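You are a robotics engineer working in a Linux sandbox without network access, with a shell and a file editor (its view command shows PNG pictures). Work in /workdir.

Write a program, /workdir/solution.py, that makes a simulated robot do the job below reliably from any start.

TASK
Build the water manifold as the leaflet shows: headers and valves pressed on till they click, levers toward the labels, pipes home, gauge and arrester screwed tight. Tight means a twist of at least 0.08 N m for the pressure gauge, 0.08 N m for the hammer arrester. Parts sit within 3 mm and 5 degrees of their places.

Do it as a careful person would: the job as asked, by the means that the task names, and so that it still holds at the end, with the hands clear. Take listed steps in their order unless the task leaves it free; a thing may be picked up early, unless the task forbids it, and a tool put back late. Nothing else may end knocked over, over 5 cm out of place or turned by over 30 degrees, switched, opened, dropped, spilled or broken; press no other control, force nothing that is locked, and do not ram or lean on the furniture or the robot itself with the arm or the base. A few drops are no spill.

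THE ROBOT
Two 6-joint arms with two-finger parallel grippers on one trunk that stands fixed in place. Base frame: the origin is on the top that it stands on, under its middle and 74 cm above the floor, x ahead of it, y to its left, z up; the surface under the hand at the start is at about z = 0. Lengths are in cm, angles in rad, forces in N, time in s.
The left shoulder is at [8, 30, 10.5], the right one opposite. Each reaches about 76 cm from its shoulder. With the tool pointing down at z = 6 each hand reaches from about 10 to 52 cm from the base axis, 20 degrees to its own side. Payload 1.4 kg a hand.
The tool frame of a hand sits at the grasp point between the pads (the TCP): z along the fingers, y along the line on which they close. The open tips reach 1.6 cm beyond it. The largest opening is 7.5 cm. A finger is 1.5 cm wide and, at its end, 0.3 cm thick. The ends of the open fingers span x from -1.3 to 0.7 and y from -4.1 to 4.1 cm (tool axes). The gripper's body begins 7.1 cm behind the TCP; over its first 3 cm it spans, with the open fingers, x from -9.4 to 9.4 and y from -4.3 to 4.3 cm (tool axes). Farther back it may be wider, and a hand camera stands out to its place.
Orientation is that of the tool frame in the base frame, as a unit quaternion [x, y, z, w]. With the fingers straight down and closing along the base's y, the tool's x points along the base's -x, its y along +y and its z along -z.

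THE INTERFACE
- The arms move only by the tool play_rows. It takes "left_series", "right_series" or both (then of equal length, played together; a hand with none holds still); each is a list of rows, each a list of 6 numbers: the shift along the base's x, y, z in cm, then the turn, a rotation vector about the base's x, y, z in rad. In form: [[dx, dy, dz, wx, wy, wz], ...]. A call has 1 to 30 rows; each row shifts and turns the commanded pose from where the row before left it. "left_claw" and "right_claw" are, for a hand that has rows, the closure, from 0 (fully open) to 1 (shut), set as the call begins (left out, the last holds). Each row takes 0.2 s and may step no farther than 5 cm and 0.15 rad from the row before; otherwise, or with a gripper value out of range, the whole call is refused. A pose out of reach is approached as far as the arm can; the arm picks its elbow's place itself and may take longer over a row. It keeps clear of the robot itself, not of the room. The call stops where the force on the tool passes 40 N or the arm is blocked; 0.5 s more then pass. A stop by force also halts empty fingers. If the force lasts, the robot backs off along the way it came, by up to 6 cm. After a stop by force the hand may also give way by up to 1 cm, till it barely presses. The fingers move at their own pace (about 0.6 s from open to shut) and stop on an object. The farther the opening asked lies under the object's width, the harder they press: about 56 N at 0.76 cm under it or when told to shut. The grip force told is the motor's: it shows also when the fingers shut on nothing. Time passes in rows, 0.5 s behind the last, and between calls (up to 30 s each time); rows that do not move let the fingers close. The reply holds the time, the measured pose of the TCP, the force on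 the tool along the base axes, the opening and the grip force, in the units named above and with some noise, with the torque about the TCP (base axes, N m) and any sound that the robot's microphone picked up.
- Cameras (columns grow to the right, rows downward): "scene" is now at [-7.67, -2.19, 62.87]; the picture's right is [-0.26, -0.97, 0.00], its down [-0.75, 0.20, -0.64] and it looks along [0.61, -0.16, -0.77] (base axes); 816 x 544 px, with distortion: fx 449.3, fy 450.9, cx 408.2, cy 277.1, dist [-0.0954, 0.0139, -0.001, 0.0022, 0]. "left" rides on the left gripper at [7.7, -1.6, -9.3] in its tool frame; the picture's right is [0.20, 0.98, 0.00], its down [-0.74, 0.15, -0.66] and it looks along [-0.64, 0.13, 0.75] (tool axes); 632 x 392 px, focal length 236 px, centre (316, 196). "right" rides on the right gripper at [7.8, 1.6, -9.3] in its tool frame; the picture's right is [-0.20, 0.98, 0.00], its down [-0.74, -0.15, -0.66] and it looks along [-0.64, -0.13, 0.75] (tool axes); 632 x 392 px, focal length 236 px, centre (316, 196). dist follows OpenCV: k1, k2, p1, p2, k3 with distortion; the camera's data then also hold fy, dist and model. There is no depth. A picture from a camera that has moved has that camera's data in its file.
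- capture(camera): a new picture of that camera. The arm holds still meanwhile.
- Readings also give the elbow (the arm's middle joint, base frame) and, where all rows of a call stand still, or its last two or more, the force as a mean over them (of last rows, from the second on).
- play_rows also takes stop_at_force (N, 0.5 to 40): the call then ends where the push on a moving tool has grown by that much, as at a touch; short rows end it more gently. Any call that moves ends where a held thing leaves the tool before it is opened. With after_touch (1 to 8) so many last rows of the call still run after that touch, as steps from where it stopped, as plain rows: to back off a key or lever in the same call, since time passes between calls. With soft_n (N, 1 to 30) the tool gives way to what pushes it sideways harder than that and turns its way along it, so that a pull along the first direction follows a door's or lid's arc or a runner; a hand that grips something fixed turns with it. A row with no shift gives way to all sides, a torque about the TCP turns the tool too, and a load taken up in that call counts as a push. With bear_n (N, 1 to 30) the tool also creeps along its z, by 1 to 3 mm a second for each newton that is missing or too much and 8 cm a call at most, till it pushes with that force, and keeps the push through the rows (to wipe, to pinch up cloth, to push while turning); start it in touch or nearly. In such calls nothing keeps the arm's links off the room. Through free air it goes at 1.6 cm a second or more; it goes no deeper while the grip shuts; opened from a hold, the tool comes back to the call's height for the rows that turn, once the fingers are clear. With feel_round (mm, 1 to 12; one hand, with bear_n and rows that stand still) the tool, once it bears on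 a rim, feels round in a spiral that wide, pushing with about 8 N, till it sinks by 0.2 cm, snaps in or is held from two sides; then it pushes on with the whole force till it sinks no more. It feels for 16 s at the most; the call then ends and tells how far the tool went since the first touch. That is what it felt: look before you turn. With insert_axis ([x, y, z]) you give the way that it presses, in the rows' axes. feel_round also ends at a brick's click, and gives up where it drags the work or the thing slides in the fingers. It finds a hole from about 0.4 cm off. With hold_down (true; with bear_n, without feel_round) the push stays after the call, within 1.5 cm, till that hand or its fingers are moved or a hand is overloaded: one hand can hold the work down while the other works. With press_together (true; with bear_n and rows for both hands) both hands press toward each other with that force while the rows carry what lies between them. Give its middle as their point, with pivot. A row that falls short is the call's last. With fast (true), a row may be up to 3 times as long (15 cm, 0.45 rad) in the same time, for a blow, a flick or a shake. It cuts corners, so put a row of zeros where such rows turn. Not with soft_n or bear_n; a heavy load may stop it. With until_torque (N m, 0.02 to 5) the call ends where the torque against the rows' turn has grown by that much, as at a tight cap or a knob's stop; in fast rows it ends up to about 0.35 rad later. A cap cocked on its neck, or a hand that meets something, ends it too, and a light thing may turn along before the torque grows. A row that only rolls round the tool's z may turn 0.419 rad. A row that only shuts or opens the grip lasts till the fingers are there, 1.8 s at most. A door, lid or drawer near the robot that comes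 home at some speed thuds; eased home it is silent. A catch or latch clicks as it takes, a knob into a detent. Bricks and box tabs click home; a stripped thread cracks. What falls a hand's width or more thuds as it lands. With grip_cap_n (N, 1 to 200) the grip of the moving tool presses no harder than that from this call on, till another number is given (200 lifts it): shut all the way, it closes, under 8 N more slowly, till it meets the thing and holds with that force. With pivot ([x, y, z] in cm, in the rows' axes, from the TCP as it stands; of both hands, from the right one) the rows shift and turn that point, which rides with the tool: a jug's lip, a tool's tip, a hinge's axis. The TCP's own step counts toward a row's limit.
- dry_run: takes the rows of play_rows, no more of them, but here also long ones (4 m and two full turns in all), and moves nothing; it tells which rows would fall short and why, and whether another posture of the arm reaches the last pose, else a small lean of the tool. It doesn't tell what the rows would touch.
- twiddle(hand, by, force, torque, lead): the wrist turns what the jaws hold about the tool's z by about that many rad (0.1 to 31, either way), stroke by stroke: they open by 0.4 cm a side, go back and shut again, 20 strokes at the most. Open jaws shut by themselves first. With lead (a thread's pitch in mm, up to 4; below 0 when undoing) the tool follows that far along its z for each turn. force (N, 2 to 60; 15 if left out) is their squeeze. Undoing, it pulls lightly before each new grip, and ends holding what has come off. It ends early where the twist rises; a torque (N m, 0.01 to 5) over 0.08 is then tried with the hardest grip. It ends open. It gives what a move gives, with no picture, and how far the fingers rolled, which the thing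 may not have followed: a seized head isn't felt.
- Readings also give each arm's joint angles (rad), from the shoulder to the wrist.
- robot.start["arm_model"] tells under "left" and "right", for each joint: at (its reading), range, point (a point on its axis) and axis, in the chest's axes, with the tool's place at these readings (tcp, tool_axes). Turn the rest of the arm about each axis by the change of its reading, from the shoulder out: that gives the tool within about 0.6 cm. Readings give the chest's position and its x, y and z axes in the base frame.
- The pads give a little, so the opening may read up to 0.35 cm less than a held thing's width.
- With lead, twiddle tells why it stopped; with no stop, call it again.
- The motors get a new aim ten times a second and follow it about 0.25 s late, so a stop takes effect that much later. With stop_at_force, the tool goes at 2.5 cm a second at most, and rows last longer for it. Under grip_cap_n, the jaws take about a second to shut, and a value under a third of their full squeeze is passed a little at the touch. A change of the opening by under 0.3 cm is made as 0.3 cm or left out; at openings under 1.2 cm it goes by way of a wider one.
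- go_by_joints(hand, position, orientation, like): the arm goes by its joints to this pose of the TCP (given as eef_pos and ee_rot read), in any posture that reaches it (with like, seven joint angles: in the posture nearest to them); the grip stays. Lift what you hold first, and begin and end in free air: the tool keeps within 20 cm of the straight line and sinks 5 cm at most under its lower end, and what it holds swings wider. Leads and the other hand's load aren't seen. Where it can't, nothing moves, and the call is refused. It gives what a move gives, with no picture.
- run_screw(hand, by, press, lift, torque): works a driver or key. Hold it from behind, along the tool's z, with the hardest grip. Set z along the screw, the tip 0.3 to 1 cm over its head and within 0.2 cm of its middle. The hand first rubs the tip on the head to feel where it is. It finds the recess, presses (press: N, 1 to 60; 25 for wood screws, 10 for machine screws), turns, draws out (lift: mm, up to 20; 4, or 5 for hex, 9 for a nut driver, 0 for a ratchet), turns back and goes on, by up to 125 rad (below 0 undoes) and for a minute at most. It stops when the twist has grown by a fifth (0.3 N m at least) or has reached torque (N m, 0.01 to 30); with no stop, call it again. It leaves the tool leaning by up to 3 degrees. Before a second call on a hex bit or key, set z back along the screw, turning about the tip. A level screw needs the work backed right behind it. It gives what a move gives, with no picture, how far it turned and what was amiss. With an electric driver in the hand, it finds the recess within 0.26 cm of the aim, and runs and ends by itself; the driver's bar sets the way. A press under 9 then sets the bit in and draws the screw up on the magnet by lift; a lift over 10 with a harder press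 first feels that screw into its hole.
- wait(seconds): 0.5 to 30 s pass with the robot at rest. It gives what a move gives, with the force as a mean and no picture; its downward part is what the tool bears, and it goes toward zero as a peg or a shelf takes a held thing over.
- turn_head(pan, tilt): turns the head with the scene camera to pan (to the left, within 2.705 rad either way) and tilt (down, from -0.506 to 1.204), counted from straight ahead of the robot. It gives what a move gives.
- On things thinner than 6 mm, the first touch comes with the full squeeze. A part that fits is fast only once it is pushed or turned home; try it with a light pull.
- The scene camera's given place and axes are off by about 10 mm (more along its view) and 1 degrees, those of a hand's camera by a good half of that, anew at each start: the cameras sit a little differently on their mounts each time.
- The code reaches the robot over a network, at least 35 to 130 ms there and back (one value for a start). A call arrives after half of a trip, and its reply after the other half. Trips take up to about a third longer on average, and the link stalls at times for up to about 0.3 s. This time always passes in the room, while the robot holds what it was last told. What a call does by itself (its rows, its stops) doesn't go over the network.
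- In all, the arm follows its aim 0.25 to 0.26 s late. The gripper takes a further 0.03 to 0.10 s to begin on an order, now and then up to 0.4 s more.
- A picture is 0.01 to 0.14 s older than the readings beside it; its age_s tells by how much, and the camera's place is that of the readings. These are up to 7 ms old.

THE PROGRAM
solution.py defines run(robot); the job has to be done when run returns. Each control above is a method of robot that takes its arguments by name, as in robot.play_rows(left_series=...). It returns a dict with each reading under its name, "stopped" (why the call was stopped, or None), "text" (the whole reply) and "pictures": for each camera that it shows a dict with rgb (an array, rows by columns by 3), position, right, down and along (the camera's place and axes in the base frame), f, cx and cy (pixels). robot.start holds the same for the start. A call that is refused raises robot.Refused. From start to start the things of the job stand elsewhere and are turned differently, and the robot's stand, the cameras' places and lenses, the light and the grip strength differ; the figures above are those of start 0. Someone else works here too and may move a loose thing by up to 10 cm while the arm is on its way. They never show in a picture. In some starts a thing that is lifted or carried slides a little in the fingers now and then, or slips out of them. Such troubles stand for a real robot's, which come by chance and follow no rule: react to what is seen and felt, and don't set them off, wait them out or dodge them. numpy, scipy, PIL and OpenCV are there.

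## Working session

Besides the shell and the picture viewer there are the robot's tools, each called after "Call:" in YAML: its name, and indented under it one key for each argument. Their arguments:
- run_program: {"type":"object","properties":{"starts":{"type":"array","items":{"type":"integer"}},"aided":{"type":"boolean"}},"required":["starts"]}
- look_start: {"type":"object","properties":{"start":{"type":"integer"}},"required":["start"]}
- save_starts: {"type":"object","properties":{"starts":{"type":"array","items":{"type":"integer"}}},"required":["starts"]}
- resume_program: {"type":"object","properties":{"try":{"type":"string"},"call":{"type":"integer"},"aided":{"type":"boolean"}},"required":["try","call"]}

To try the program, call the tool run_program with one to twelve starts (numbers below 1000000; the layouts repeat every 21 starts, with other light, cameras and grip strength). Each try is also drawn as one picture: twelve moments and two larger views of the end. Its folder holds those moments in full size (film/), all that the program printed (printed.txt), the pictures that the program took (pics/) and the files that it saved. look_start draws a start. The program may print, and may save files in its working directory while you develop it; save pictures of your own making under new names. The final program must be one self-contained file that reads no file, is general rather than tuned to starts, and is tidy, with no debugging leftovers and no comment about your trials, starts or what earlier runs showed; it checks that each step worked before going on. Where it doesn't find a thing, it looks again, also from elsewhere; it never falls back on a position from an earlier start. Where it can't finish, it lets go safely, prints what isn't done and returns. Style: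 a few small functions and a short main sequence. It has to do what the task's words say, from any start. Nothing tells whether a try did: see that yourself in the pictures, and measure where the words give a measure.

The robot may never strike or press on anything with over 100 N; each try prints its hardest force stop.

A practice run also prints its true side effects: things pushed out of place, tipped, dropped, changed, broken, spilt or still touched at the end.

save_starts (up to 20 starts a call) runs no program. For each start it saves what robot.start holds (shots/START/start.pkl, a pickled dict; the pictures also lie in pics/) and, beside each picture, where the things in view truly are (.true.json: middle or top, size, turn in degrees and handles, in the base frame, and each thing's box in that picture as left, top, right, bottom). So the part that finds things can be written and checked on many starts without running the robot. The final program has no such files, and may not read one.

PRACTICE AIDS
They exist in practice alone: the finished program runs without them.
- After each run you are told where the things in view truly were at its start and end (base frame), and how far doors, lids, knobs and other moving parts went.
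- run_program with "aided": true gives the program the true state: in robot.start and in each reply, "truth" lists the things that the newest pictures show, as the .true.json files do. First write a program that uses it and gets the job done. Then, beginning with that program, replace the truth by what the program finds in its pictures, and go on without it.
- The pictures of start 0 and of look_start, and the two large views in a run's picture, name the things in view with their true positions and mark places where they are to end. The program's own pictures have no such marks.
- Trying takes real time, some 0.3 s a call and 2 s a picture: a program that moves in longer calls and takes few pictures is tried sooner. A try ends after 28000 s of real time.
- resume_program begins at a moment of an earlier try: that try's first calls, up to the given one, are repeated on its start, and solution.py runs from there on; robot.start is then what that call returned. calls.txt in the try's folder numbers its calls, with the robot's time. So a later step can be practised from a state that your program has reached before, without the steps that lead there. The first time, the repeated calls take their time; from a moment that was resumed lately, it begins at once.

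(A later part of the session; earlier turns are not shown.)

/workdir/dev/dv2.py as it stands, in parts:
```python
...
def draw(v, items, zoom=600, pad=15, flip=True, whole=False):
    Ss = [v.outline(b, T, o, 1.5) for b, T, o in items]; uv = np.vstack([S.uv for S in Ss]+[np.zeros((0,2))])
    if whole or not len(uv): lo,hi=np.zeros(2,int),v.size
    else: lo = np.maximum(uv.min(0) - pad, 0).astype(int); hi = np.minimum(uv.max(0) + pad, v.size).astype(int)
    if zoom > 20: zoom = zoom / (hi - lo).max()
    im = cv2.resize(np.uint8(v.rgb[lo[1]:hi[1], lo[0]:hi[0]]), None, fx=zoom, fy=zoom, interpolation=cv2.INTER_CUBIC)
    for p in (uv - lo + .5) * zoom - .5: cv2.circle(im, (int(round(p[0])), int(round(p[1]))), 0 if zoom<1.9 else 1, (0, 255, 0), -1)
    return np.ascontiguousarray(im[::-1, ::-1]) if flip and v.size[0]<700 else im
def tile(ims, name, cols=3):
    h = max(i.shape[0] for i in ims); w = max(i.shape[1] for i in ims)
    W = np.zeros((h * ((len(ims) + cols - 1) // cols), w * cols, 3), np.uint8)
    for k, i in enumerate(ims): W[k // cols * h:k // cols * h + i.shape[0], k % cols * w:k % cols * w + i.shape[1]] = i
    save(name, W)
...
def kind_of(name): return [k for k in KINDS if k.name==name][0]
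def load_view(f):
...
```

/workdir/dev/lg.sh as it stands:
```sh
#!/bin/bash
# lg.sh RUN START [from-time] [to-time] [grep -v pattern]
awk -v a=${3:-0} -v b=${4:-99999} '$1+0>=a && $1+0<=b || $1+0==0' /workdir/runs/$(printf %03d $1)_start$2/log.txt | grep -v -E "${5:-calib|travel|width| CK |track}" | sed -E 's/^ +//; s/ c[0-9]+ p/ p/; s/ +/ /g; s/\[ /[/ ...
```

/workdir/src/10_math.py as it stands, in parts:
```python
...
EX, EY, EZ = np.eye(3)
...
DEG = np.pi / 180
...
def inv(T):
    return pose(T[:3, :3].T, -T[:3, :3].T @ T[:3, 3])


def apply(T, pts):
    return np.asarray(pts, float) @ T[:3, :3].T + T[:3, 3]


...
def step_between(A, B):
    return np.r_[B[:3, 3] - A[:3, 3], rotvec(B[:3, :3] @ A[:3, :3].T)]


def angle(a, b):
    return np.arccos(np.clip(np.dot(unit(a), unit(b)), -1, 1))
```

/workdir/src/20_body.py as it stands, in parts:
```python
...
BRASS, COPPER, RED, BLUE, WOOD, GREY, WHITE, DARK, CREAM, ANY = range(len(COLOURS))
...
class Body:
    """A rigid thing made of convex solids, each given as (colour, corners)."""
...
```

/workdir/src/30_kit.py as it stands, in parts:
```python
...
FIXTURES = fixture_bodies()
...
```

```bash
cd /workdir/dev; cat > u3.py <<'E'
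from dv2 import *
eps=pickle.load(open('eps23.pkl','rb'))
import collections
# truth centre in the tool frame through each episode; tilt residual under no slip
for fam in ('valve','pipe','arrester','gauge','header'):
    n=0;out=[]
    for e in eps:
        K=kind_of(e['name'])
        if K.family!=fam or not e['rows']: continue
        n+=1
        R=[]
        for r in e['rows']:
            c=apply(inv(r['pose'])@r['W'],r['true']['centre'])-apply(e['H0'],K.body.mid)
            tl=np.degrees(np.arccos((r['pose']@e['H0'])[2,2])); tt=r['true']['tilt']
            if fam=='pipe': tl=min(tl,180-tl); tt=min(tt,180-tt)
            est=step_between(e['H0'],r['H'])
            R.append(np.r_[c,tt-tl])
        R=np.array(R)
        if abs(R[:,[0,2]]).max()>0.7 or abs(R[:,3]).max()>4:
            k=np.argmax(abs(R[:,[0,2]]).max(1)+abs(R[:,3])/6)
            out.append('s%d p%d n%d first %s worst@%d %s'%(e['s'],e['rows'][0]['p'],len(R),R[0].round(1),k,R[k].round(1)))
    print(fam,n,len(out)); print('\n'.join(out[:22]))
E
python3 u3.py
```

```text
valve 144 6
s11 p117 n2 first [-0.6 -0.  -0.1 -3.7] worst@0 [-0.6 -0.  -0.1 -3.7]
s12 p166 n2 first [-0.4  0.3  0.4 -2.1] worst@1 [-0.5 -0.1  0.7  2.1]
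s2 p135 n2 first [-0.2 -0.1  2.8  1.7] worst@0 [-0.2 -0.1  2.8  1.7]
s7 p100 n2 first [0.5 0.  0.8 1.1] worst@0 [0.5 0.  0.8 1.1]
s8 p175 n4 first [-0.1 -0.2 -0.4 -2.4] worst@2 [-0.9 -0.  -0.4 -4.1]
s9 p126 n2 first [-0.1 -0.3  0.1 15.2] worst@0 [-0.1 -0.3  0.1 15.2]
pipe 70 10
s11 p222 n10 first [-0.   0.  -0.1 -0.9] worst@9 [ 0.1  0.1 -0.1 -4.9]
s12 p252 n8 first [ 0.  -0.  -0.5 -0.4] worst@2 [ 0.4  0.2 -0.7 -6.6]
s12 p328 n8 first [-0.9  0.2 -0.3 -1.3] worst@7 [-0.8 -0.  -0.4  2.3]
s12 p341 n2 first [-0.5 -0.   0.3 -4.4] worst@0 [-0.5 -0.   0.3 -4.4]
s12 p363 n73 first [-1.4 -0.4  0.5 23.8] worst@0 [-1.4 -0.4  0.5 23.8]
s13 p215 n155 first [-0.7  0.2 -0.3  0.4] worst@46 [-0.9  0.  -0.5 -2.6]
s16 p168 n192 first [ 0.3  0.5 -0.3 -2.6] worst@187 [ 0.3  0.4 -0.7 -9.7]
s2 p183 n12 first [-0.2  0.2  0.1  0.3] worst@11 [ 0.8  0.4 -2.4 -4.3]
s5 p199 n17 first [ 0.5  0.2 -0.8 -0.8] worst@0 [ 0.5  0.2 -0.8 -0.8]
s8 p275 n96 first [-0.1  0.3 -0.1 -0.3] worst@55 [-0.4  0.1 -0.5 -4.1]
arrester 28 0

gauge 20 0

header 43 13
s1 p25 n10 first [-0.1 -0.2  0.  -0.5] worst@9 [-0.3  0.1  0.  -5. ]
s12 p30 n2 first [ -0.    0.2   0.4 -30.4] worst@0 [ -0.    0.2   0.4 -30.4]
s13 p33 n10 first [ 0.1 -0.  -0.3 -0.8] worst@9 [ 0.2  0.1 -0.2 -7.4]
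s4 p27 n43 first [-0.  -0.3 -0.  -0.9] worst@27 [ 0.   0.2  0.2 -7.3]
s4 p71 n15 first [-0.2  0.   0.7 -1.5] worst@7 [-0.4  0.   0.6  5.3]
s5 p31 n2 first [-0.2 -0.   0.5 -1.1] worst@1 [-0.2 -0.2  0.3  6.4]
s5 p58 n11 first [-0.2 -0.3  0.1 -0.6] worst@10 [-0.   0.2 -0.  -7.9]
s6 p37 n28 first [-0.2 -0.3 -0.  -0.1] worst@26 [-0.3 -0.2  0.1 -7.3]
s7 p50 n6 first [-0.2 -0.2  0.1 -0.4] worst@4 [0.  0.1 0.2 3.5]
s8 p40 n12 first [-0.1 -0.2  0.  -0.2] worst@11 [  0.3   0.1   0.1 -12.7]
s8 p55 n9 first [-0.1 -0.   0.2 -0.1] worst@8 [ 0.1 -0.3  0.9 -8.1]
s9 p29 n2 first [ -0.1  -0.3   0.3 -11.1] worst@1 [  0.5  -0.4   0.3 -15.3]
s9 p44 n16 first [-0.1 -0.2  0.1  0.3] worst@15 [-0.1  0.   0.1 -6.5]
```

```bash
cd /workdir/dev; cat > u4.py <<'E'
from dv2 import *
eps=pickle.load(open('eps23.pkl','rb'))
for fam in ('valve','pipe','arrester','gauge'):
    print(fam)
    A=[]
    for e in eps:
        K=kind_of(e['name'])
        if K.family!=fam or len(e['rows'])<4: continue
        R=[]
        for r in e['rows'][:5]:
            c=apply(inv(r['pose'])@r['W'],r['true']['centre'])
            f=lambda H:(lambda t:min(t,180-t) if fam=='pipe' else t)(np.degrees(np.arccos((r['pose']@H)[2,2])))
            tt=r['true']['tilt']; tt=min(tt,180-tt) if fam=='pipe' else tt
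            R.append(np.r_[c-apply(e['H0'],K.body.mid),tt-f(e['H0']),c-apply(r['H'],K.body.mid),tt-f(r['H'])])
        R=np.array(R); 
        eye=apply(inv(e['H0']),(7.8,1.6,-9.3))-K.body.mid
        A.append(np.r_[R[0,:4],R[3],angle(eye,EZ)/DEG,e['s'],e['rows'][0]['p']])
    A=np.array(A)
    for name,m in (('end-on',(A[:,12]<22)|(A[:,12]>158)),('side',(A[:,12]>=22)&(A[:,12]<=158))):
        if m.any(): print(' ',name,m.sum(),'rms first',np.sqrt((A[m,:4]**2).mean(0)).round(2),'grip@3',np.sqrt((A[m,4:8]**2).mean(0)).round(2),'fit@3',np.sqrt((A[m,8:12]**2).mean(0)).round(2))
    if fam in('pipe','arrester'):
        for a in A: print('   ',' '.join('%5.1f'%x for x in a))  if fam=='arrester' or abs(a[[7,11]]).max()>2 or abs(a[[4,6,8,10]]).max()>.5 else None
E
python3 u4.py
```

```text
valve
  side 55 rms first [0.14 0.12 0.12 0.82] grip@3 [0.12 0.19 0.14 0.7 ] fit@3 [0.13 0.18 0.14 0.68]
pipe
  end-on 1 rms first [0.02 0.02 0.33 0.53] grip@3 [0.31 0.02 0.27 0.03] fit@3 [0.35 0.01 0.24 1.56]
  side 46 rms first [0.37 0.2  0.26 3.63] grip@3 [0.29 0.18 0.33 1.81] fit@3 [0.21 0.18 0.3  4.08]
     -0.5   0.1   0.1   0.1  -0.2  -0.0  -0.1   1.3   0.0   0.0   0.4   6.8  55.1  11.0 273.0
      0.0  -0.0  -0.5  -0.4   0.4   0.2  -0.7  -6.1   0.3   0.2  -0.2   2.5  64.3  12.0 252.0
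     -0.9   0.2  -0.3  -1.3  -0.7   0.2  -0.5   1.6   0.5   0.2  -0.6  15.0  55.0  12.0 328.0
     -1.4  -0.4   0.5  23.8  -1.0  -0.1   0.6  -8.6  -0.2  -0.1   0.9   7.0  63.8  12.0 363.0
      0.1   0.1  -0.5   1.2   0.4   0.3  -0.6  -1.3   0.1   0.4  -0.4  -0.2  63.7  13.0 178.0
      0.1   0.1  -0.2   1.5   0.2   0.2  -0.3  -2.8  -0.0   0.2  -0.3  -1.1  55.0  13.0 188.0
     -0.7   0.2  -0.3   0.4  -0.7   0.1  -0.4   1.3   0.6   0.1  -0.5  13.8  54.9  13.0 215.0
     -0.6   0.2  -0.3  -0.5  -0.7  -0.0  -0.4  -0.1   0.3  -0.0  -0.5   5.8  55.4   2.0 226.0
      0.5   0.2  -0.8  -0.8   0.5   0.3  -0.7   0.2   0.3   0.4  -0.2   4.8  73.0   5.0 199.0
      0.2   0.3  -0.3  -0.4   0.1   0.2  -0.2   2.4   0.0   0.2  -0.2   2.6  54.9   5.0 235.0
     -0.1   0.3  -0.1  -0.3  -0.1   0.2  -0.3  -1.3   0.7   0.2  -0.7  12.4  55.0   8.0 275.0
arrester
  end-on 2 rms first [0.39 0.18 0.24 0.68] grip@3 [0.21 0.03 0.28 0.6 ] fit@3 [0.18 0.02 0.34 4.76]
  side 10 rms first [0.09 0.12 0.12 0.68] grip@3 [0.06 0.24 0.11 0.61] fit@3 [0.06 0.23 0.06 0.52]
      0.3  -0.0   0.2   0.1  -0.1  -0.0   0.2   0.8  -0.1  -0.0  -0.4   6.7   9.6   1.0  53.0
     -0.0   0.0   0.1  -0.8  -0.0   0.3   0.1  -0.9  -0.0   0.3   0.1  -0.8  59.3  11.0  56.0
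      0.1   0.1   0.0  -0.8  -0.0   0.3  -0.1   0.7   0.1   0.3  -0.0   0.8  58.6  12.0  65.0
      0.0   0.0   0.1   0.4  -0.0   0.3   0.1  -0.2  -0.0   0.3   0.0  -0.2  59.2  13.0  58.0
     -0.0   0.2   0.1  -0.4   0.0   0.3   0.0  -0.3   0.1   0.2   0.1   0.5  59.0  16.0  55.0
     -0.1  -0.1   0.1  -0.7  -0.1   0.1   0.2   0.3  -0.1   0.2   0.1   0.3  58.9   2.0  61.0
      0.5   0.3   0.3  -1.0  -0.3  -0.0   0.3   0.3  -0.3  -0.0   0.3   0.7   9.0   4.0 102.0
      0.0  -0.1  -0.0  -1.4  -0.0   0.2  -0.1  -1.1   0.0   0.2   0.0  -0.5  59.5   5.0  85.0
     -0.2   0.1   0.0  -0.5  -0.1   0.3  -0.0  -0.8  -0.0   0.2   0.0   0.2  50.7   6.0  82.0
      0.1   0.2  -0.2  -0.3   0.1  -0.1  -0.2  -0.4  -0.1  -0.1  -0.0  -0.1  50.6   7.0  62.0
     -0.0   0.2   0.1   0.2  -0.1   0.3   0.0   0.1  -0.0   0.2   0.0   0.7  59.5   8.0  86.0
     -0.1   0.0   0.0   0.4  -0.1   0.2   0.1  -0.3  -0.0   0.2   0.1  -0.4  59.2   9.0  65.0
gauge
  end-on 1 rms first [0.32 0.03 0.17 0.71] grip@3 [0.07 0.02 0.04 0.44] fit@3 [0.18 0.02 0.03 0.34]
  side 10 rms first [0.28 0.08 0.13 0.93] grip@3 [0.13 0.15 0.29 1.08] fit@3 [0.12 0.17 0.14 1.51]
```

```bash
cd /workdir; for f in runs/023_start*/log.txt; do s=${f#*start}; s=${s%/*}; grep -v -E "calib|width| CK |track|update" $f | grep -B9 -E "fingers' way|doesn't get to its place" | awk -v s=$s '/PLAN/{p=$0} / pre /{pre=$0} /settle/{a=b;b=c;c=$0} /SETBACK/{sub(/.*PLAN /,"",p); sub(/ to .*/,"",p); sub(/.*miss /,"",c); sub(/.*miss /,"",a); sub(/ F.*/,"",a); print s, $1, ($0~/way/?"WAY":"PLACE"), a, c}' ; done | sed 's/  */ /g' | cut -c1-170
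```

```text
12 2764.3 WAY [-0.17 0.19 0.58|0.1 0.2 0.1] [-0.15 0.20 0.58|-0.1 0.2 0.1] F [1.4, -0.7, 4.2] tare -0.37
13 1802.3 WAY [0.23 -0.10 0.89|-0.9 -1.0 0.2] [0.36 -0.25 0.90|-1.2 -1.3 -0.0] F [-1.7, 1.8, 5.2] tare 0.70
16 1492.4 WAY [-0.01 -0.23 3.55|-0.5 -0.1 -0.1] [-0.02 -0.61 3.82|-1.5 -0.1 -0.0] F [-0.1, 6.5, -1.7] tare 0.03
16 2175.6 PLACE [0.04 -0.35 0.26|-0.8 -0.3 0.0] [0.05 -0.10 0.39|-0.5 -0.4 0.0] F [-2.7, 5.3, -1.9] tare 0.19
2 2105.2 WAY [-0.33 0.55 0.55|1.0 0.9 0.0] [-0.36 0.58 0.51|0.9 0.4 0.0] F [-1.5, -0.5, 1.5] tare 0.59
2 2149.8 WAY [0.42 0.17 0.80|0.7 -1.1 -0.3] [0.40 0.20 0.79|0.6 -1.1 -0.1] F [-0.3, -1.6, 6.9] tare 0.20
2 2305.1 WAY [0.13 0.15 2.75|0.1 -0.0 0.1] [0.21 0.22 0.70|-0.6 0.5 -0.0] F [-2.1, -1.6, -1.5] tare 0.40
5 2140.2 WAY [0.06 0.13 1.05|-0.4 -0.6 -0.4] [0.13 0.03 1.04|-0.5 -0.9 -0.4] F [-2.7, 1.9, 3.8] tare 1.08
5 2477.8 WAY [0.34 -0.12 0.91|-0.6 -1.2 0.0] [0.36 -0.31 0.49|-0.8 -1.2 -0.1] F [-1.1, 0.5, 0.2] tare 0.78
6 2357.5 WAY [-0.01 -0.07 0.39|-0.4 -0.2 -0.2] [-0.05 -0.29 0.53|-0.7 -0.1 -0.2] F [-0.8, -0.6, -0.4] tare 0.26
6 2407.6 WAY [-0.05 0.14 0.90|-0.1 0.0 -0.0] [-0.06 0.12 0.91|-0.1 0.0 0.2] F [0.4, -0.8, 5.6] tare 0.59
6 2803.8 WAY [-0.26 0.26 1.08|0.4 0.4 0.2] [-0.21 0.24 1.07|0.8 0.7 0.4] F [1.5, -0.6, 4.4] tare 0.46
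7 1448.8 WAY [0.07 -0.13 0.81|-0.3 -0.5 0.0] [0.13 -0.26 0.79|-0.7 -1.1 0.0] F [-0.9, 0.7, 0.6] tare -1.00
7 1498.7 WAY [-0.00 -0.23 0.41|-0.1 -0.5 -0.3] [0.27 -0.08 0.61|-0.4 -0.8 -0.1] F [1.3, -0.4, -0.3] tare 0.12
7 1536.0 PLACE [-0.25 0.09 -0.40|0.5 0.4 0.1] [-0.25 0.27 -0.15|0.6 0.2 0.1] F [0.2, 0.0, -0.9] tare 0.35
7 1583.0 WAY [-0.40 -0.16 0.88|0.0 0.1 -0.4] [-0.24 -0.27 0.96|-0.6 -0.6 -0.5] F [-3.7, 1.5, -1.0] tare 0.50
7 1628.9 WAY [-0.27 -0.17 0.78|-0.3 -0.2 -0.6] [-0.10 -0.17 0.79|-0.4 -0.4 -0.4] F [-2.2, 0.4, -0.4] tare 0.45
7 1672.8 WAY [0.40 -0.74 0.85|-0.6 -0.8 -0.3] [0.34 -0.48 0.80|-1.1 -1.3 -0.2] F [-2.1, 2.0, 0.6] tare 0.57
7 1789.4 WAY [-0.41 -0.38 1.01|-0.3 -1.5 -0.3] [-0.25 -0.47 0.98|-0.4 -1.4 -0.3] F [-1.1, -0.8, 3.1] tare 0.51
7 1827.9 PLACE [0.64 -0.88 0.83|-2.4 -2.5 -0.1] [-0.33 0.40 -1.87|1.8 1.9 0.1] F [0.3, -1.5, 0.6] tare -0.11
7 1873.7 WAY [-0.74 0.04 0.67|0.1 -0.1 -0.5] [-0.25 -0.14 0.70|0.4 0.3 -0.8] F [-1.3, -2.8, 3.6] tare 0.84
7 1919.8 WAY [-0.08 -0.25 0.61|-0.1 -0.6 -0.5] [-0.07 -0.26 0.61|-0.4 -0.8 -0.4] F [-0.9, -0.4, 0.9] tare 0.77
8 467.0 PLACE [0.14 -0.02 0.42|0.1 0.2 -0.0] [0.14 0.10 0.31|0.2 -0.5 0.2] F [0.4, 1.3, -0.4] tare -1.00
8 2522.5 WAY [-0.00 -0.20 0.67|0.5 0.3 -0.3] [-0.01 -0.18 0.65|0.6 0.4 -0.3] F [0.2, -0.2, 0.2] tare 0.38
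9 2016.8 PLACE [1.37 0.55 2.50|-1.9 3.6 3.3] [1.37 0.56 2.51|-2.0 3.5 3.2] F [0.5, 0.7, 1.1] tare -1.00
9 2038.8 PLACE [-1.26 -2.67 5.98|8.9 23.6 -26.6] [-1.28 -2.68 5.97|8.9 23.6 -26.6] F [2.2, -1.5, 1.8] tare 3.50
9 2794.4 PLACE [0.03 -0.43 4.38|-6.4 -1.5 20.6] [0.24 -0.49 4.23|-6.3 -1.6 19.5] F [1.2, -1.0, 1.2] tare -1.00
9 2853.3 PLACE [0.19 -0.11 -0.26|1.0 0.3 -1.8] [-0.08 -0.01 -0.39|-0.2 0.7 -0.4] F [0.3, -0.5, -0.4] tare 3.50
```

```bash
cd /workdir; dev/lg.sh 23 7 1380 1590 "calib|width| CK |track" | cut -c1-170 | head -48
```

```text
1384.1 p114 load [0.69, 0.66, 0.54, 0.36] 4 0.69 168 [-0.13 -0.00 0.06|-0.3 -1.4 -0.5]
1384.1 p114 held est-true [0.15 -0.11 0.03] true [42.2, -1.2, 9.9] yaw -89.00 tilt 2
1384.1 p114 down [-0. -0.01 1.31] [-0.41 -0.94 0.84] [-0.7, 0.4, -0.8]
1386.2 p114 settle right miss [-0.11 0.13 0.36|-0.5 0.1 0.6] F [-1.0, -0.7, 4.0] tare -1.00
1387.8 p114 settle right miss [-0.08 0.03 -0.15|-0.0 0.5 0.1] F [-0.2, -0.7, 6.8] tare -1.00
1387.8 p114 press 10 [-0.24 0.11 0.21] [-0.51 0.62 0.73] [-0.2, -0.7, 6.8] 2.35
1389.4 p114 settle right miss [-0.20 -0.01 -0.33|-0.0 0.6 0.1] F [-1.6, -0.1, 10.3] tare -1.00
1389.4 p114 press 15 [-0.5 0.09 -0.12] [-0.54 1.24 0.82] [-1.6, -0.1, 10.3] 2.35
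1390.9 p114 say play_rows heard: snap
1390.9 p114 settle right miss [-0.05 0.05 -0.65|-0.1 0.6 -0.1] F [0.9, 0.2, 14.0] tare -1.00
1390.9 p114 press 20 [-0.6 0.13 -0.77] [-0.66 1.82 0.77] [0.9, 0.2, 14.0] 2.35
1392.5 p114 settle right miss [-0.15 0.06 -0.33|-0.1 0.6 0.1] F [0.1, -0.7, 19.5] tare -1.00
1392.5 p114 press 24 [-0.8 0.17 -1.1 ] [-0.81 2.4 0.83] [0.1, -0.7, 19.5] 2.33
1393.7 p115 load [0.67, 0.65, 0.55, 0.35] 4 0.67 168 [-0.02 -0.01 -0.05|0.0 0.3 -0.2]
1393.7 p115 held est-true [-0.03 0.14 -0.11] true [42.3, -1.2, 8.6] yaw -90.00 tilt 0
1393.7 p115 unloaded -0.05 [0.6, 0.0, 1.7]
1398.2 p116 seen [0.88, 0.89, 0.48] [0.01 0.01 -0.02|-0.1 0.0 -0.6]
1398.2 p116 DONE red lever valve true-seat [0.03 0. 0.02] true [42.3, -1.2, 8.6] yaw -89.00 tilt 0 [5.2, 12.0]
1411.0 p116 travel right [48.33 -55.39 12.47] miss [-0.00 -0.21 -0.88|-0.9 2.5 -1.0]
1411.0 p117 update red lever [51.3 -55.5 1.7] 0.81; red plast [47.5 -46.5 5.4] 0.99; blue plas [40.4 -46.6 5.4] 0.92
1411.0 p117 PLAN red lever valve [51.27 -55.53 1.69] right steps 3 h[-0.5 -0.1 3.9] w5.4/5.4 tilt 41->27 to [21. 7. 2.] up0 cost 2.4
1429.2 p117 travel right [50.86 -57.19 5.6 ] miss [0.22 0.17 -0.73|1.2 0.8 -0.6]
1429.2 p118 pre 0.71 [-0.22 -0.4 0.07] [1.44 4.7 -1.24]
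1432.0 p118 settle right miss [0.36 -0.02 -0.70|1.1 -0.0 -0.0] F [-1.7, 1.7, -0.4] tare -1.00
1434.4 p118 settle right miss [0.13 0.02 -0.53|0.6 0.3 -0.3] F [-0.5, 0.9, -0.9] tare -1.00
1436.8 p118 settle right miss [0.03 0.03 0.17|0.0 -0.4 -0.3] F [1.4, -2.0, 0.3] tare -1.00
1440.7 p118 settle right miss [0.07 -0.13 0.81|-0.3 -0.5 0.0] F [-0.5, 0.8, -0.1] tare -1.00
1443.1 p118 settle right miss [0.06 -0.27 0.74|-0.7 -1.1 0.0] F [-3.7, 2.9, 0.6] tare -1.00
1445.5 p118 settle right miss [0.13 -0.26 0.79|-0.7 -1.1 0.0] F [-0.9, 0.7, 0.6] tare -1.00
1448.8 p118 SETBACK something is in the fingers' way
1460.2 p118 travel right [50.76 -52.36 12.47] miss [-0.27 0.39 -0.95|1.3 1.3 -0.1]
1460.2 p119 update red lever [51.5 -55.8 2.1] 0.72; blue plas [40.6 -46.7 5.4] 0.94; red plast [47.8 -46.3 5.4] 0.86
1460.2 p119 PLAN red lever valve [51.55 -55.79 2.11] right steps 3 h[-0.5 -0.1 3.9] w5.4/5.4 tilt 36->27 to [21. 7. 2.] up0 cost 3.2
1478.8 p119 travel right [50.4 -57.65 5.57] miss [-0.54 -0.08 -1.21|-0.2 2.3 0.3]
1478.8 p120 pre 0.67 [-0.28 -0.06 0.07] [-0.17 0.27 -0.3 ]
1481.6 p120 settle right miss [-0.67 0.27 -1.42|1.0 2.1 -0.1] F [-0.8, 0.6, -0.3] tare -0.09
1484.0 p120 settle right miss [-0.27 0.10 -0.39|-0.1 0.3 0.1] F [-4.1, 4.0, -2.0] tare 0.02
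1486.3 p120 settle right miss [0.15 -0.07 0.06|0.1 0.1 -0.0] F [-0.6, 1.4, -0.8] tare 0.12
1490.5 p120 settle right miss [-0.00 -0.23 0.41|-0.1 -0.5 -0.3] F [-0.1, -0.2, 0.8] tare 0.12
1492.8 p120 settle right miss [-0.01 -0.16 0.37|-0.3 -0.7 -0.1] F [-3.2, 2.9, -1.2] tare 0.12
1495.2 p120 settle right miss [0.27 -0.08 0.61|-0.4 -0.8 -0.1] F [1.3, -0.4, -0.3] tare 0.12
1498.7 p120 SETBACK something is in the fingers' way
1507.7 p120 travel right [51.1 -52.67 13.28] miss [-0.16 0.02 -0.53|0.5 0.7 -0.1]
1507.7 p121 update red lever [51.4 -56.1 2.1] 0.73; blue plas [40.7 -47.1 5.4] 0.93; red plast [47.8 -46.7 5.4] 0.82
1507.7 p121 PLAN red lever valve [51.43 -56.08 2.1 ] right steps 3 h[0. 0. 1.5] w4.2/4.3 tilt 42->36 to [21. 7. 2.] up0 cost 3.7
1526.1 p121 travel right [48.07 -57.8 5.37] miss [-0.32 -0.10 -0.76|-0.5 1.3 0.0]
1526.1 p122 pre 0.83 [-0.41 0.47 -0.28] [-0.63 -1.67 0.32]
1529.0 p122 settle right miss [-0.15 -0.11 -0.39|-0.3 0.4 -0.1] F [-0.5, 0.6, -0.1] tare 0.36
```

```bash
cd /workdir; for f in runs/023_start*/log.txt; do s=${f#*start}; s=${s%/*}; grep -v -E "calib|width| CK |track|update" $f | awk -v s=$s '/PLAN/{p=$0} / pre /{pre=$0} /SETBACK.*way/{sub(/.*PLAN /,"",p); sub(/ to .*/,"",p); sub(/.* p[0-9]+ +pre/,"",pre); print s":"substr($3,2), p, pre}' ; done | sed 's/  */ /g; s/lever valve//' | cut -c1-170; cat > dev/u5.py <<'E'
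from dv2 import *
import sys
ims=[]
for a in sys.argv[2:]:
    s,p=map(int,a.split(':'))
    L=load_view(f'/workdir/runs/{int(sys.argv[1]):03d}_start{s}/view{p:03d}.pkl'); A=L.arm
    items=[(p.kind.body,p.T,L.hid) for p in L.b.loose]+[(Body([(GREY,FIXTURES[k].verts)]),L.b.plate,L.hid) for k in (1,2)]
    im=draw(L.v,items,whole=True,zoom=1.0)
    ims.append(im[110:392,130:500])
tile(ims,'a',3)
E
cd dev; python3 u5.py 23 7:118 7:120 7:122 12:232 13:129 2:154
```

```text
12:222 blue  [ 23.31 -56.04 1.48] right steps 2 h[-0.5 -0.1 4.9] w4.0/5.4 tilt 38->45 0.82 [ 0.05 -0.09 0.12] [0.25 0.34 0.83]
13:130 blue  [ 18.56 -56.98 1.41] right steps 2 h[-0.5 0.2 4.9] w4.2/5.4 tilt 36->54 0.59 [ 0.32 -0.01 0.14] [0.11 0.27 1. ]
16:106 blue  [ 16.96 -18.28 1.44] left steps 3 h[0. 0. 3.4] w7.5/7.5 tilt 20->22 0.70 [ 0.41 -0.07 0.27] [0.05 1.4 1.17]
2:149 blue  [ 23.43 -25.11 1.94] right steps 2 h[-0.5 -0.1 4.9] w5.1/5.4 tilt 36->54 0.87 [1. 1.04 0.18] [-0.03 0.42 0.91]
2:151 blue  [ 24.44 -24.01 2.08] right steps 2 h[-0.5 -0.1 4.9] w4.2/5.4 tilt 38->54 0.79 [-0.05 -0.12 -0.13] [-0.65 -0.84 -0.06]
2:160 blue  [ 26.02 -14.64 2.58] right steps 2 h[-0.5 -0.1 4.9] w4.6/5.4 tilt 41->54 0.68 [-0.07 -0.12 -0.04] [ 1.01 -3.9 -0.83]
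5:156 blue  [ 31.47 -56.71 1.16] right steps 2 h[-0.5 -0.2 4.9] w4.0/5.0 tilt 28->63 0.76 [ 0.18 0.11 -0.03] [-0.8 0.35 -0.51]
5:184 blue  [ 31.54 -56.67 1.14] right steps 2 h[-0.5 -0.2 4.9] w4.0/5.4 tilt 37->54 0.71 [ 0.17 0. -0.1 ] [-1. -0.26 -0.65]
6:165 blue  [ 18.63 -26.57 1.69] left steps 2 h[-0.5 -0.2 4.9] w5.4/5.4 tilt 40->54 0.83 [ 0. -0.18 0.31] [-1.34 -0.06 -0.65]
6:167 blue  [ 25.53 -57.94 1.15] right steps 3 h[-0.5 -0.1 4.9] w4.0/5.4 tilt 6->3 0.87 [-0.41 0.09 -0. ] [-0.44 -0.46 0.14]
6:194 blue  [ 25.32 -58.09 1.17] right steps 3 h[-0.5 -0.1 4.9] w4.0/5.2 tilt 20->18 0.96 [-0.37 0.34 0.06] [-0.08 0.37 -0.08]
7:118 red  [ 51.27 -55.53 1.69] right steps 3 h[-0.5 -0.1 3.9] w5.4/5.4 tilt 41->27 0.71 [-0.22 -0.4 0.07] [ 1.44 4.7 -1.24]
7:120 red  [ 51.55 -55.79 2.11] right steps 3 h[-0.5 -0.1 3.9] w5.4/5.4 tilt 36->27 0.67 [-0.28 -0.06 0.07] [-0.17 0.27 -0.3 ]
7:124 red  [ 51.33 -55.51 2.17] right steps 3 h[0. 0. 1.5] w4.3/4.3 tilt 30->18 0.73 [ 0.24 -0.42 -0.16] [ 0.04 -0.16 0.24]
7:126 red  [ 51.55 -56.03 2.02] right steps 3 h[0. 0. 1.5] w4.3/4.3 tilt 36->27 0.79 [-0.37 0.2 0.11] [-0.09 -1.03 -0.32]
7:128 red  [ 51.42 -56.08 2.11] right steps 3 h[0. 0. 1.5] w4.3/4.3 tilt 38->27 0.71 [-0.2 0.32 0.08] [-0.26 -0.58 -0.1 ]
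7:135 red  [ 51.35 -56.1 2.08] right steps 3 h[0. 0. 1.5] w3.4/4.3 tilt 46->36 0.77 [-0.19 0.05 -0.24] [-0.27 -0.05 0.08]
7:139 red  [ 51.75 -56.33 2.17] right steps 3 h[0. 0. 1.5] w4.3/4.3 tilt 36->27 0.74 [-0.34 0.2 0.06] [-0.15 -1.29 0. ]
7:141 red  [ 51.84 -56.19 1.5 ] right steps 3 h[0. 0. 0.7] w4.3/4.3 tilt 36->27 0.65 [-0.32 0.01 0.48] [-0.35 -1.83 -0.28]
8:193 blue  [ 23.23 -45.2 2.03] right steps 2 h[-0.5 -0.1 3.9] w5.4/5.4 tilt 37->54 0.74 [ 0.12 -0.1 0.07] [-0.93 0.16 0.96]
9:182 blue  [24.49 9.37 4.75] right steps 2 h[-0.5 -0.1 4.9] w5.4/5.4 tilt 38->53 0.87 [ 0.34 -0.12 0.14] [ 0.71 -0.76 -0.2 ]
```

```bash
cd /workdir/dev; python3 u5.py 23 7:118 7:124 12:222 13:130 5:156 6:167
```

```text
(no output)
```

View /workdir/v/a.png

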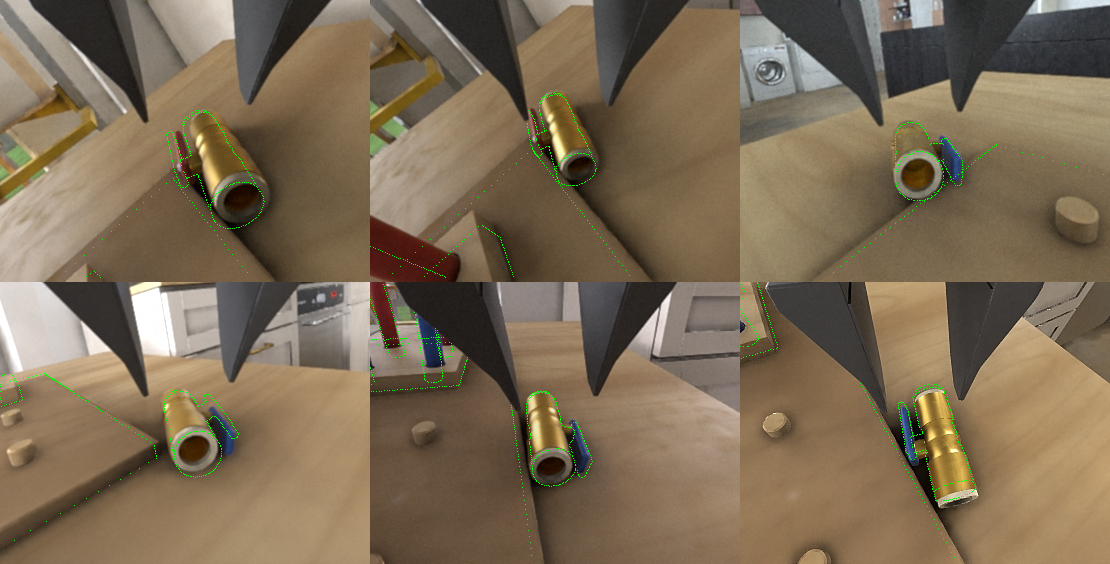

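```bash
cd /workdir; dev/lg.sh 23 9 1975 2075 "calib|width| CK |track|load" | cut -c1-200 | head -34; echo ....; dev/lg.sh 23 9 2725 2990 "calib|width| CK |track|load|held|lineup|press " | cut -c1-170 | head -60
```

```text
1975.2 p139 say play_rows heard: snap
1975.2 p139 settle right miss [-0.09 -0.10 -0.56|-0.1 0.1 -0.0] F [-0.6, -1.3, 15.5] tare 1.05
1975.2 p139 press 20 [-0.33 -0.05 -0.25] [0.54 -0.21 0.01] [-0.6, -1.3, 15.5] 2.32
1976.9 p139 settle right miss [-0.06 -0.02 -0.08|0.2 -0.2 0.1] F [-0.4, -0.7, 21.0] tare 1.05
1976.9 p139 press 24 [-0.37 -0.05 -0.33] [0.76 -0.46 0.08] [-0.4, -0.7, 21.0] 2.32
1978.2 p140 held est-true [0.06 -0.12 0.07] true [42.2, -6.7, 8.6] yaw -89.00 tilt 1
1982.8 p141 seen [0.9, 0.9, 0.43] [0.01 -0.04 -0.02|0.6 -0.2 0.1]
1982.8 p141 DONE red lever valve true-seat [-0.07 0. 0.02] true [42.2, -6.7, 8.6] yaw -89.00 tilt 1 [5.2, 12.0]
1991.4 p141 travel right [24.24 -23.67 13.92] miss [-0.41 0.43 0.28|0.2 0.2 1.0]
1991.4 p142 update blue leve [24.8 -20.5 2. ] 0.82; blue leve [18.7 -14.7 1.6] 0.65; blue leve [19.1 -25.3 1.4] 0.79
1991.4 p142 PLAN blue lever valve [19.12 -25.26 1.42] right steps 2 h[-0.5 0.1 4.9] w5.4/5.4 tilt 35->54 to [24. 4. 1.] up1 cost 4.5
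2007.6 p142 say play_rows right hand out of reach, approached as far as the arm can: row 10 (row 10: the arm would meet the robot's body; short by 0.8 cm and 0.035 rad)
2010.5 p142 say play_rows right hand out of reach, approached as far as the arm can: row 1 (row 1: the arm would meet the robot's body; short by 0.4 cm and 0.017 rad)
2011.3 p142 travel right [19.48 -26.59 8.33] miss [1.21 0.69 2.15|-1.9 3.6 2.4]
2011.3 p143 pre 0.95 [-0.19 0.02 0.14] [0.15 0.11 -1.4 ]
2013.0 p143 say play_rows right hand out of reach, approached as far as the arm can: row 1 (row 1: the arm would meet the robot's body; short by 2.6 cm and 0.07 rad)
2013.9 p143 settle right miss [1.35 0.61 2.51|-2.0 3.6 3.5] F [0.1, -0.1, 0.0] tare -1.00
2014.8 p143 say play_rows right hand out of reach, approached as far as the arm can: row 1 (row 1: the arm would meet the robot's body; short by 3.4 cm and 0.105 rad)
2014.8 p143 settle right miss [1.37 0.55 2.50|-1.9 3.6 3.3] F [-0.2, 1.4, 0.9] tare -1.00
2015.8 p143 say play_rows right hand out of reach, approached as far as the arm can: row 1 (row 1: the arm would meet the robot's body; short by 3.3 cm and 0.105 rad)
2015.8 p143 settle right miss [1.37 0.56 2.51|-2.0 3.5 3.2] F [0.7, 1.5, -0.3] tare -1.00
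2016.8 p143 say play_rows right hand out of reach, approached as far as the arm can: row 1 (row 1: the arm would meet the robot's body; short by 3.2 cm and 0.105 rad)
2016.8 p143 settle right miss [1.37 0.56 2.51|-2.0 3.5 3.2] F [0.5, 0.7, 1.1] tare -1.00
2016.8 p143 SETBACK the right hand doesn't get to its place
2016.8 p143 PLAN blue lever valve [24.75 -20.51 2.01] right steps 2 h[-0.5 -0.1 3. ] w4.0/5.1 tilt 46->45 to [24. -21. 1.] up1 cost 3.9
2031.8 p143 say play_rows right hand out of reach, approached as far as the arm can: row 22 (row 22: the arm would meet the robot's body; short by 0.5 cm and 0.087 rad)
2032.8 p143 say play_rows right hand out of reach, approached as far as the arm can: row 1 (row 1: the arm would meet the robot's body; short by 1.3 cm and 0.122 rad)
2034.0 p143 say play_rows right hand out of reach, approached as far as the arm can: row 1 (row 1: the arm would meet the robot's body; short by 2.0 cm and 0.052 rad)
2034.0 p143 travel right [23.45 -23.76 12.26] miss [-1.29 -2.73 5.43|8.8 23.5 -25.6]
2034.0 p144 pre 0.90 [-0.03 -0.09 -0.08] [-0.27 0.02 0.85]
2035.7 p144 say play_rows right hand out of reach, approached as far as the arm can: row 1 (row 1: the arm would meet the robot's body; short by 1.6 cm and 0.122 rad)
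2035.7 p144 settle right miss [-1.25 -2.67 5.99|8.9 23.6 -26.6] F [0.9, -0.3, 1.5] tare 3.50
2036.7 p144 say play_rows right hand out of reach, approached as far as the arm can: row 1 (row 1: the arm would meet the robot's body; short by 1.1 cm and 0.122 rad)
2036.7 p144 settle right miss [-1.26 -2.67 5.98|8.9 23.6 -26.6] F [2.0, -1.7, 2.9] tare 3.50
....
2729.7 p188 travel right [34.21 -12.7 13.68] miss [-0.19 0.07 -0.41|-0.4 1.7 -1.3]
2735.1 p189 settle right miss [-0.31 0.13 -0.33|-0.2 1.6 -0.5] F [-1.3, -0.5, -1.0] tare 1.83
2739.1 p190 settle right miss [-0.08 0.04 -0.09|-0.1 0.6 -0.6] F [-0.8, 0.6, -2.3] tare 1.71
2742.9 p191 settle right miss [-0.03 -0.07 -0.05|-0.1 0.1 0.0] F [-0.7, -0.6, -1.7] tare 1.91
2752.2 p193 down [-0.01 -0. 1.39] [0.01 0.18 -0.18] [1.0, 1.0, 0.8]
2754.8 p193 settle right miss [0.01 -0.08 0.57|0.4 -0.4 -0.2] F [-2.0, -0.2, 5.0] tare 1.91
2756.5 p193 settle right miss [0.02 -0.01 -0.05|-0.0 0.3 -0.0] F [-0.5, -0.9, 9.0] tare 1.91
2758.1 p193 settle right miss [0.01 -0.00 -0.13|-0.1 0.3 -0.0] F [-1.3, -0.5, 12.8] tare 1.91
2759.8 p193 say play_rows heard: snap
2759.8 p193 settle right miss [0.03 0.04 -0.47|-0.1 0.7 -0.1] F [-1.6, -0.5, 15.2] tare 1.91
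2761.5 p193 settle right miss [0.00 0.03 -0.05|0.1 0.1 -0.1] F [-2.0, -0.5, 20.6] tare 1.91
2767.0 p195 seen [0.83, 0.83, 0.81] [-0.02 0.01 0.07|-0.2 0.4 -0.3]
2767.0 p195 DONE blue lever valve true-seat [0.03 -0. 0.02] true [32.3, -12.2, 8.6] yaw -90.00 tilt 0 [5.2, 12.0]
2772.8 p195 travel right [22.68 -25.19 11.91] miss [-0.34 0.03 -0.43|-0.8 2.0 -1.2]
2772.8 p196 update blue leve [18.9 -25.4 1.4] 0.83
2772.8 p196 PLAN blue lever valve [18.94 -25.4 1.45] right steps 2 h[-0.5 0.1 4.9] w5.4/5.4 tilt 39->54 to [25. -16. 1.] up1 cost 5.6
2785.1 p196 say play_rows right hand out of reach, approached as far as the arm can: row 16 (row 16: the arm would meet the robot's body; short by 0.2 cm and 0.052 rad)
2787.8 p196 say play_rows right hand out of reach, approached as far as the arm can: row 1 (row 1: the arm would meet the robot's body; short by 0.4 cm and 0.035 rad)
2788.7 p196 travel right [17.76 -27.53 10.55] miss [-0.13 -0.09 4.49|-7.7 -1.6 23.9]
2788.7 p197 pre 0.91 [-0.04 0.24 0.13] [-0.36 0.26 -0.68]
2789.9 p197 say play_rows right hand out of reach, approached as far as the arm can: row 1 (row 1: the arm would meet the robot's body; short by 1.0 cm and 0.087 rad)
2790.8 p197 settle right miss [-0.15 -0.35 4.87|-7.1 -1.8 24.3] F [-0.5, 0.9, -0.3] tare -1.00
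2791.7 p197 say play_rows right hand out of reach, approached as far as the arm can: row 1 (row 1: the arm would meet the robot's body; short by 1.2 cm and 0.105 rad)
2792.6 p197 settle right miss [0.03 -0.43 4.38|-6.4 -1.5 20.6] F [1.4, -0.8, 2.2] tare -1.00
2793.4 p197 say play_rows right hand out of reach, approached as far as the arm can: row 1 (row 1: the arm would meet the robot's body; short by 1.3 cm and 0.14 rad)
2793.4 p197 settle right miss [0.22 -0.51 4.24|-6.3 -1.7 19.7] F [0.5, -1.2, 0.7] tare -1.00
2794.4 p197 say play_rows right hand out of reach, approached as far as the arm can: row 1 (row 1: the arm would meet the robot's body; short by 1.2 cm and 0.105 rad)
2794.4 p197 settle right miss [0.24 -0.49 4.23|-6.3 -1.6 19.5] F [1.2, -1.0, 1.2] tare -1.00
2794.4 p197 SETBACK the right hand doesn't get to its place
2801.1 p197 travel right [21.22 -28.54 11.72] miss [0.30 0.08 -0.85|2.0 -1.6 -4.9]
2801.1 p198 update blue leve [18.8 -25.4 1.3] 0.82
2801.1 p198 PLAN blue lever valve [18.83 -25.37 1.34] NONE
2801.1 p198 PLAN blue lever valve [18.83 -25.37 1.34] NONE
2801.1 p198 PLAN blue lever valve [18.83 -25.37 1.34] NONE
2801.1 p198 PLAN blue lever valve [18.83 -25.37 1.34] NONE
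2801.1 p198 PLAN blue lever valve [18.83 -25.37 1.34] NONE
2801.1 p198 PLAN red plastic pipe [23.66 -5.24 5.41] right steps 1 h[0. 0. 5.6] w3.6/3.6 tilt 1->0 to [24. -11. 1.] up1 cost 0.4
2843.1 p198 travel right [23.76 -5.85 9.65] miss [0.08 -0.61 -0.46|2.4 1.8 -5.2]
2843.1 p199 pre 0.97 [-0.11 0.06 -0.16] [-0.8 -0.66 -0.45]
2845.8 p199 settle right miss [0.05 -0.60 -0.75|1.9 2.1 -4.3] F [0.6, 1.3, 0.1] tare 3.50
2848.3 p199 settle right miss [0.19 -0.11 -0.26|1.0 0.3 -1.8] F [-0.6, -0.2, -0.5] tare 3.50
2850.8 p199 settle right miss [-0.19 -0.06 -0.42|0.0 0.7 -0.4] F [0.4, -0.3, 0.1] tare 3.50
2853.3 p199 settle right miss [-0.08 -0.01 -0.39|-0.2 0.7 -0.4] F [0.3, -0.5, -0.4] tare 3.50
2853.3 p199 SETBACK the right hand doesn't get to its place
2853.3 p199 PLAN blue lever valve [18.83 -25.37 1.34] NONE
2853.3 p199 PLAN blue lever valve [18.83 -25.37 1.34] NONE
2853.3 p199 PLAN blue lever valve [18.83 -25.37 1.34] NONE
2853.3 p199 PLAN blue lever valve [18.83 -25.37 1.34] NONE
2853.3 p199 PLAN blue lever valve [18.83 -25.37 1.34] NONE
2853.3 p199 PLAN red plastic pipe [23.57 -5.19 5.25] right steps 1 h[0. 0. 5.6] w3.6/3.6 tilt 0->0 to [24. -11. 1.] up1 cost 0.4
2889.0 p199 travel right [20.47 -4.89 16.79] miss [0.06 0.31 -0.08|0.9 -0.1 -0.5]
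2889.0 p200 update red plast [23.8 -5.2 5.4] 0.85
2889.0 p200 PLAN blue lever valve [18.83 -25.37 1.34] NONE
2889.0 p200 PLAN blue lever valve [18.83 -25.37 1.34] NONE
2889.0 p200 PLAN blue lever valve [18.83 -25.37 1.34] NONE
2889.0 p200 PLAN blue lever valve [18.83 -25.37 1.34] NONE
2889.0 p200 PLAN blue lever valve [18.83 -25.37 1.34] NONE
2889.0 p200 PLAN red plastic pipe [23.76 -5.15 5.41] right steps 1 h[0. 0. 5.6] w3.6/3.6 tilt 1->0 to [24. -11. 1.] up1 cost 0.4
2926.8 p200 travel right [23.61 -5.27 10.26] miss [-0.17 -0.11 0.15|-0.2 0.2 1.3]
2926.8 p201 pre 1.00 [-0.13 -0.09 -0.23] [-0.7 0.18 0.07]
```

```bash
cd /workdir; grep -h " say " runs/023_start*/log.txt | sed -E 's/^ *[0-9.]+ c[0-9]+ p[0-9]+ +say //; s/[0-9.]+/N/g' | cut -c1-200 | sort | uniq -c | sort -rn | head -30; grep -l dry_run dev/*.py; python3 -c "
import pickle;d=pickle.load(open('dev/dryS.pkl','rb'));print(type(d),len(d));print(d[0] if isinstance(d,list) else list(d.items())[:2])" | cut -c1-600
```

```text
     78 play_rows heard: snap
     75 play_rows right hand out of reach, approached as far as the arm can: row N (row N: the arm would meet the robot's body; short by N cm and N rad)
     13 play_rows left hand out of reach, approached as far as the arm can: row N (row N: the arm would meet the robot's body; short by N cm and N rad)
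      6 play_rows stopped in row N (right hand): the held thing left the tool; the commanded pose is now the measured one
      6 play_rows stopped in row N (left hand): the held thing left the tool; the commanded pose is now the measured one
      5 play_rows stopped in row N (left hand): the arm was blocked; the commanded pose is now the measured one
      5 play_rows stopped in row N (left hand): the arm was blocked (hand on something outside); the commanded pose is now the measured one
      2 play_rows stopped in row N (right hand): the arm was blocked; the commanded pose is now the measured one
      2 play_rows right hand out of reach, approached as far as the arm can: row N (row N: joint N at its end (N is at the shoulder); short by N cm and N rad)
      1 play_rows stopped in row N (right hand): the force on the tool passed its limit at N N (the readings are from after the stop); the commanded pose is now the measured one
      1 play_rows stopped in row N (right hand): the arm was blocked (hand on something outside); the commanded pose is now the measured one
      1 play_rows heard: thud / stopped in row N (right hand): the held thing left the tool; the commanded pose is now the measured one
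      1 play_rows heard: snap / stopped in row N (left hand): the force on the tool passed its limit at N N (the readings are from after the stop); the commanded pose is now the measured one
      1 play_rows heard: pop
dev/e1.py
dev/ex4.py
dev/ex6.py
<class 'list'> 480
(0, array([[-0.00510875, -0.10071374,  1.77716572,  1.46524998,  1.55879706,
        -0.01310936],
       [-0.04257621, -0.11851063,  1.80885261,  1.45193774,  1.55960995,
        -0.02804023],
       [-0.08004367, -0.13630753,  1.84053951,  1.4386255 ,  1.56042283,
        -0.0429711 ],
       [-0.11751113, -0.15410442,  1.8722264 ,  1.42531326,  1.56123572,
        -0.05790196],
       [-0.15497859, -0.17190131,  1.90391329,  1.41200101,  1.5620486 ,
        -0.07283283],
       [-0.19244605, -0.1896982 ,  1.93560018,  1.39868877,  1.56286149,
        -0.08776369],
       [-0.22991351, -0.2074951 ,  1.96728708,  1.38537653,  1.56367437,
        -0.10269456],
       [-0.26738097, -0.22529199,  1.99897397,  1.37206429,  1.56448726,
        -0.11762542],
       [-0.30484843, -0.24308888,  2.03066086,  1.35875204,  1.56530014,
        -0.13255629],
       [-0.34231589, -0.26088577,  2.06234775,  1.3454398 ,  1.56611303,
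        -0.14748715],
       [-0.37978335, -0.27868267,  2.09403465,  1.33212756,  1.56692591,
        -0.16241802],
       [-0.41725081, -0.29647956,  2.12572154,  1.31881532,  1.5677388 ,
        -0.17734888],
       [-0.45471826, -0.31427645,  2.15740843,  1.30550308,  1.56855168,
        -0.19227975],
       [-0.49218572, -0.33207334,  2.18909532,  1.29219083,  1.56936457,
        -0.20721061],
       [-0.52965318, -0.34987024,  2.22078222,  1.27887859,  1.57017745,
        -0.22214148],
       [-0.56712064, -0.36766713,  2.25246911,  1.26556635,  1.57099034,
        -0.23707234],
       [-0.6045881 , -0.38546402,  2.284156  ,  1.25225411,  1.57180322,
        -0.25200321],
       [-0.64205556, -0.40326091,  2.31584289,  1.23894187,  1.57261611,
        -0.26693407],
       [-0.67952302, -0.4210578 ,  2.34752979,  1.22562962,  1.57342899,
        -0.28186494],
       [-0.71699048, -0.4388547 ,  2.37921668,  1.21231738,  1.57424188,
        -0.2967958 ],
       [-0.75445794, -0.45665159,  2.41090357,  1.19900514,  1.57505476,
        -0.31172667],
       [-0.7919254 , -0.47444848,  2.44259046,  1.1856929 ,  1.57586765,
        -0.32665753],
       [-0.82939286, -0.49224537,  2.47427736,  1.17238065,  1.57668053,
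        -0.3415884 ],
       [-0.86686032, -0.51004227,  2.50596425,  1.15906841,  1.57749342,
        -0.35651926],
       [-0.90432778, -0.52783916,  2.53765114,  1.14575617,  1.5783063 ,
        -0.37145013]]), 18, 7.5, [array([-5.49832267e-01,  1.27005008e-03,  1.75427964e+00,  1.35138145e+00,
        1.56108178e+00,  3.36400460e-03]), array([-0.00510875, -0.10071374,  1.77716572,  1.46524998,  1.55879706,
       -0.01310936])], "the robot's body")
```

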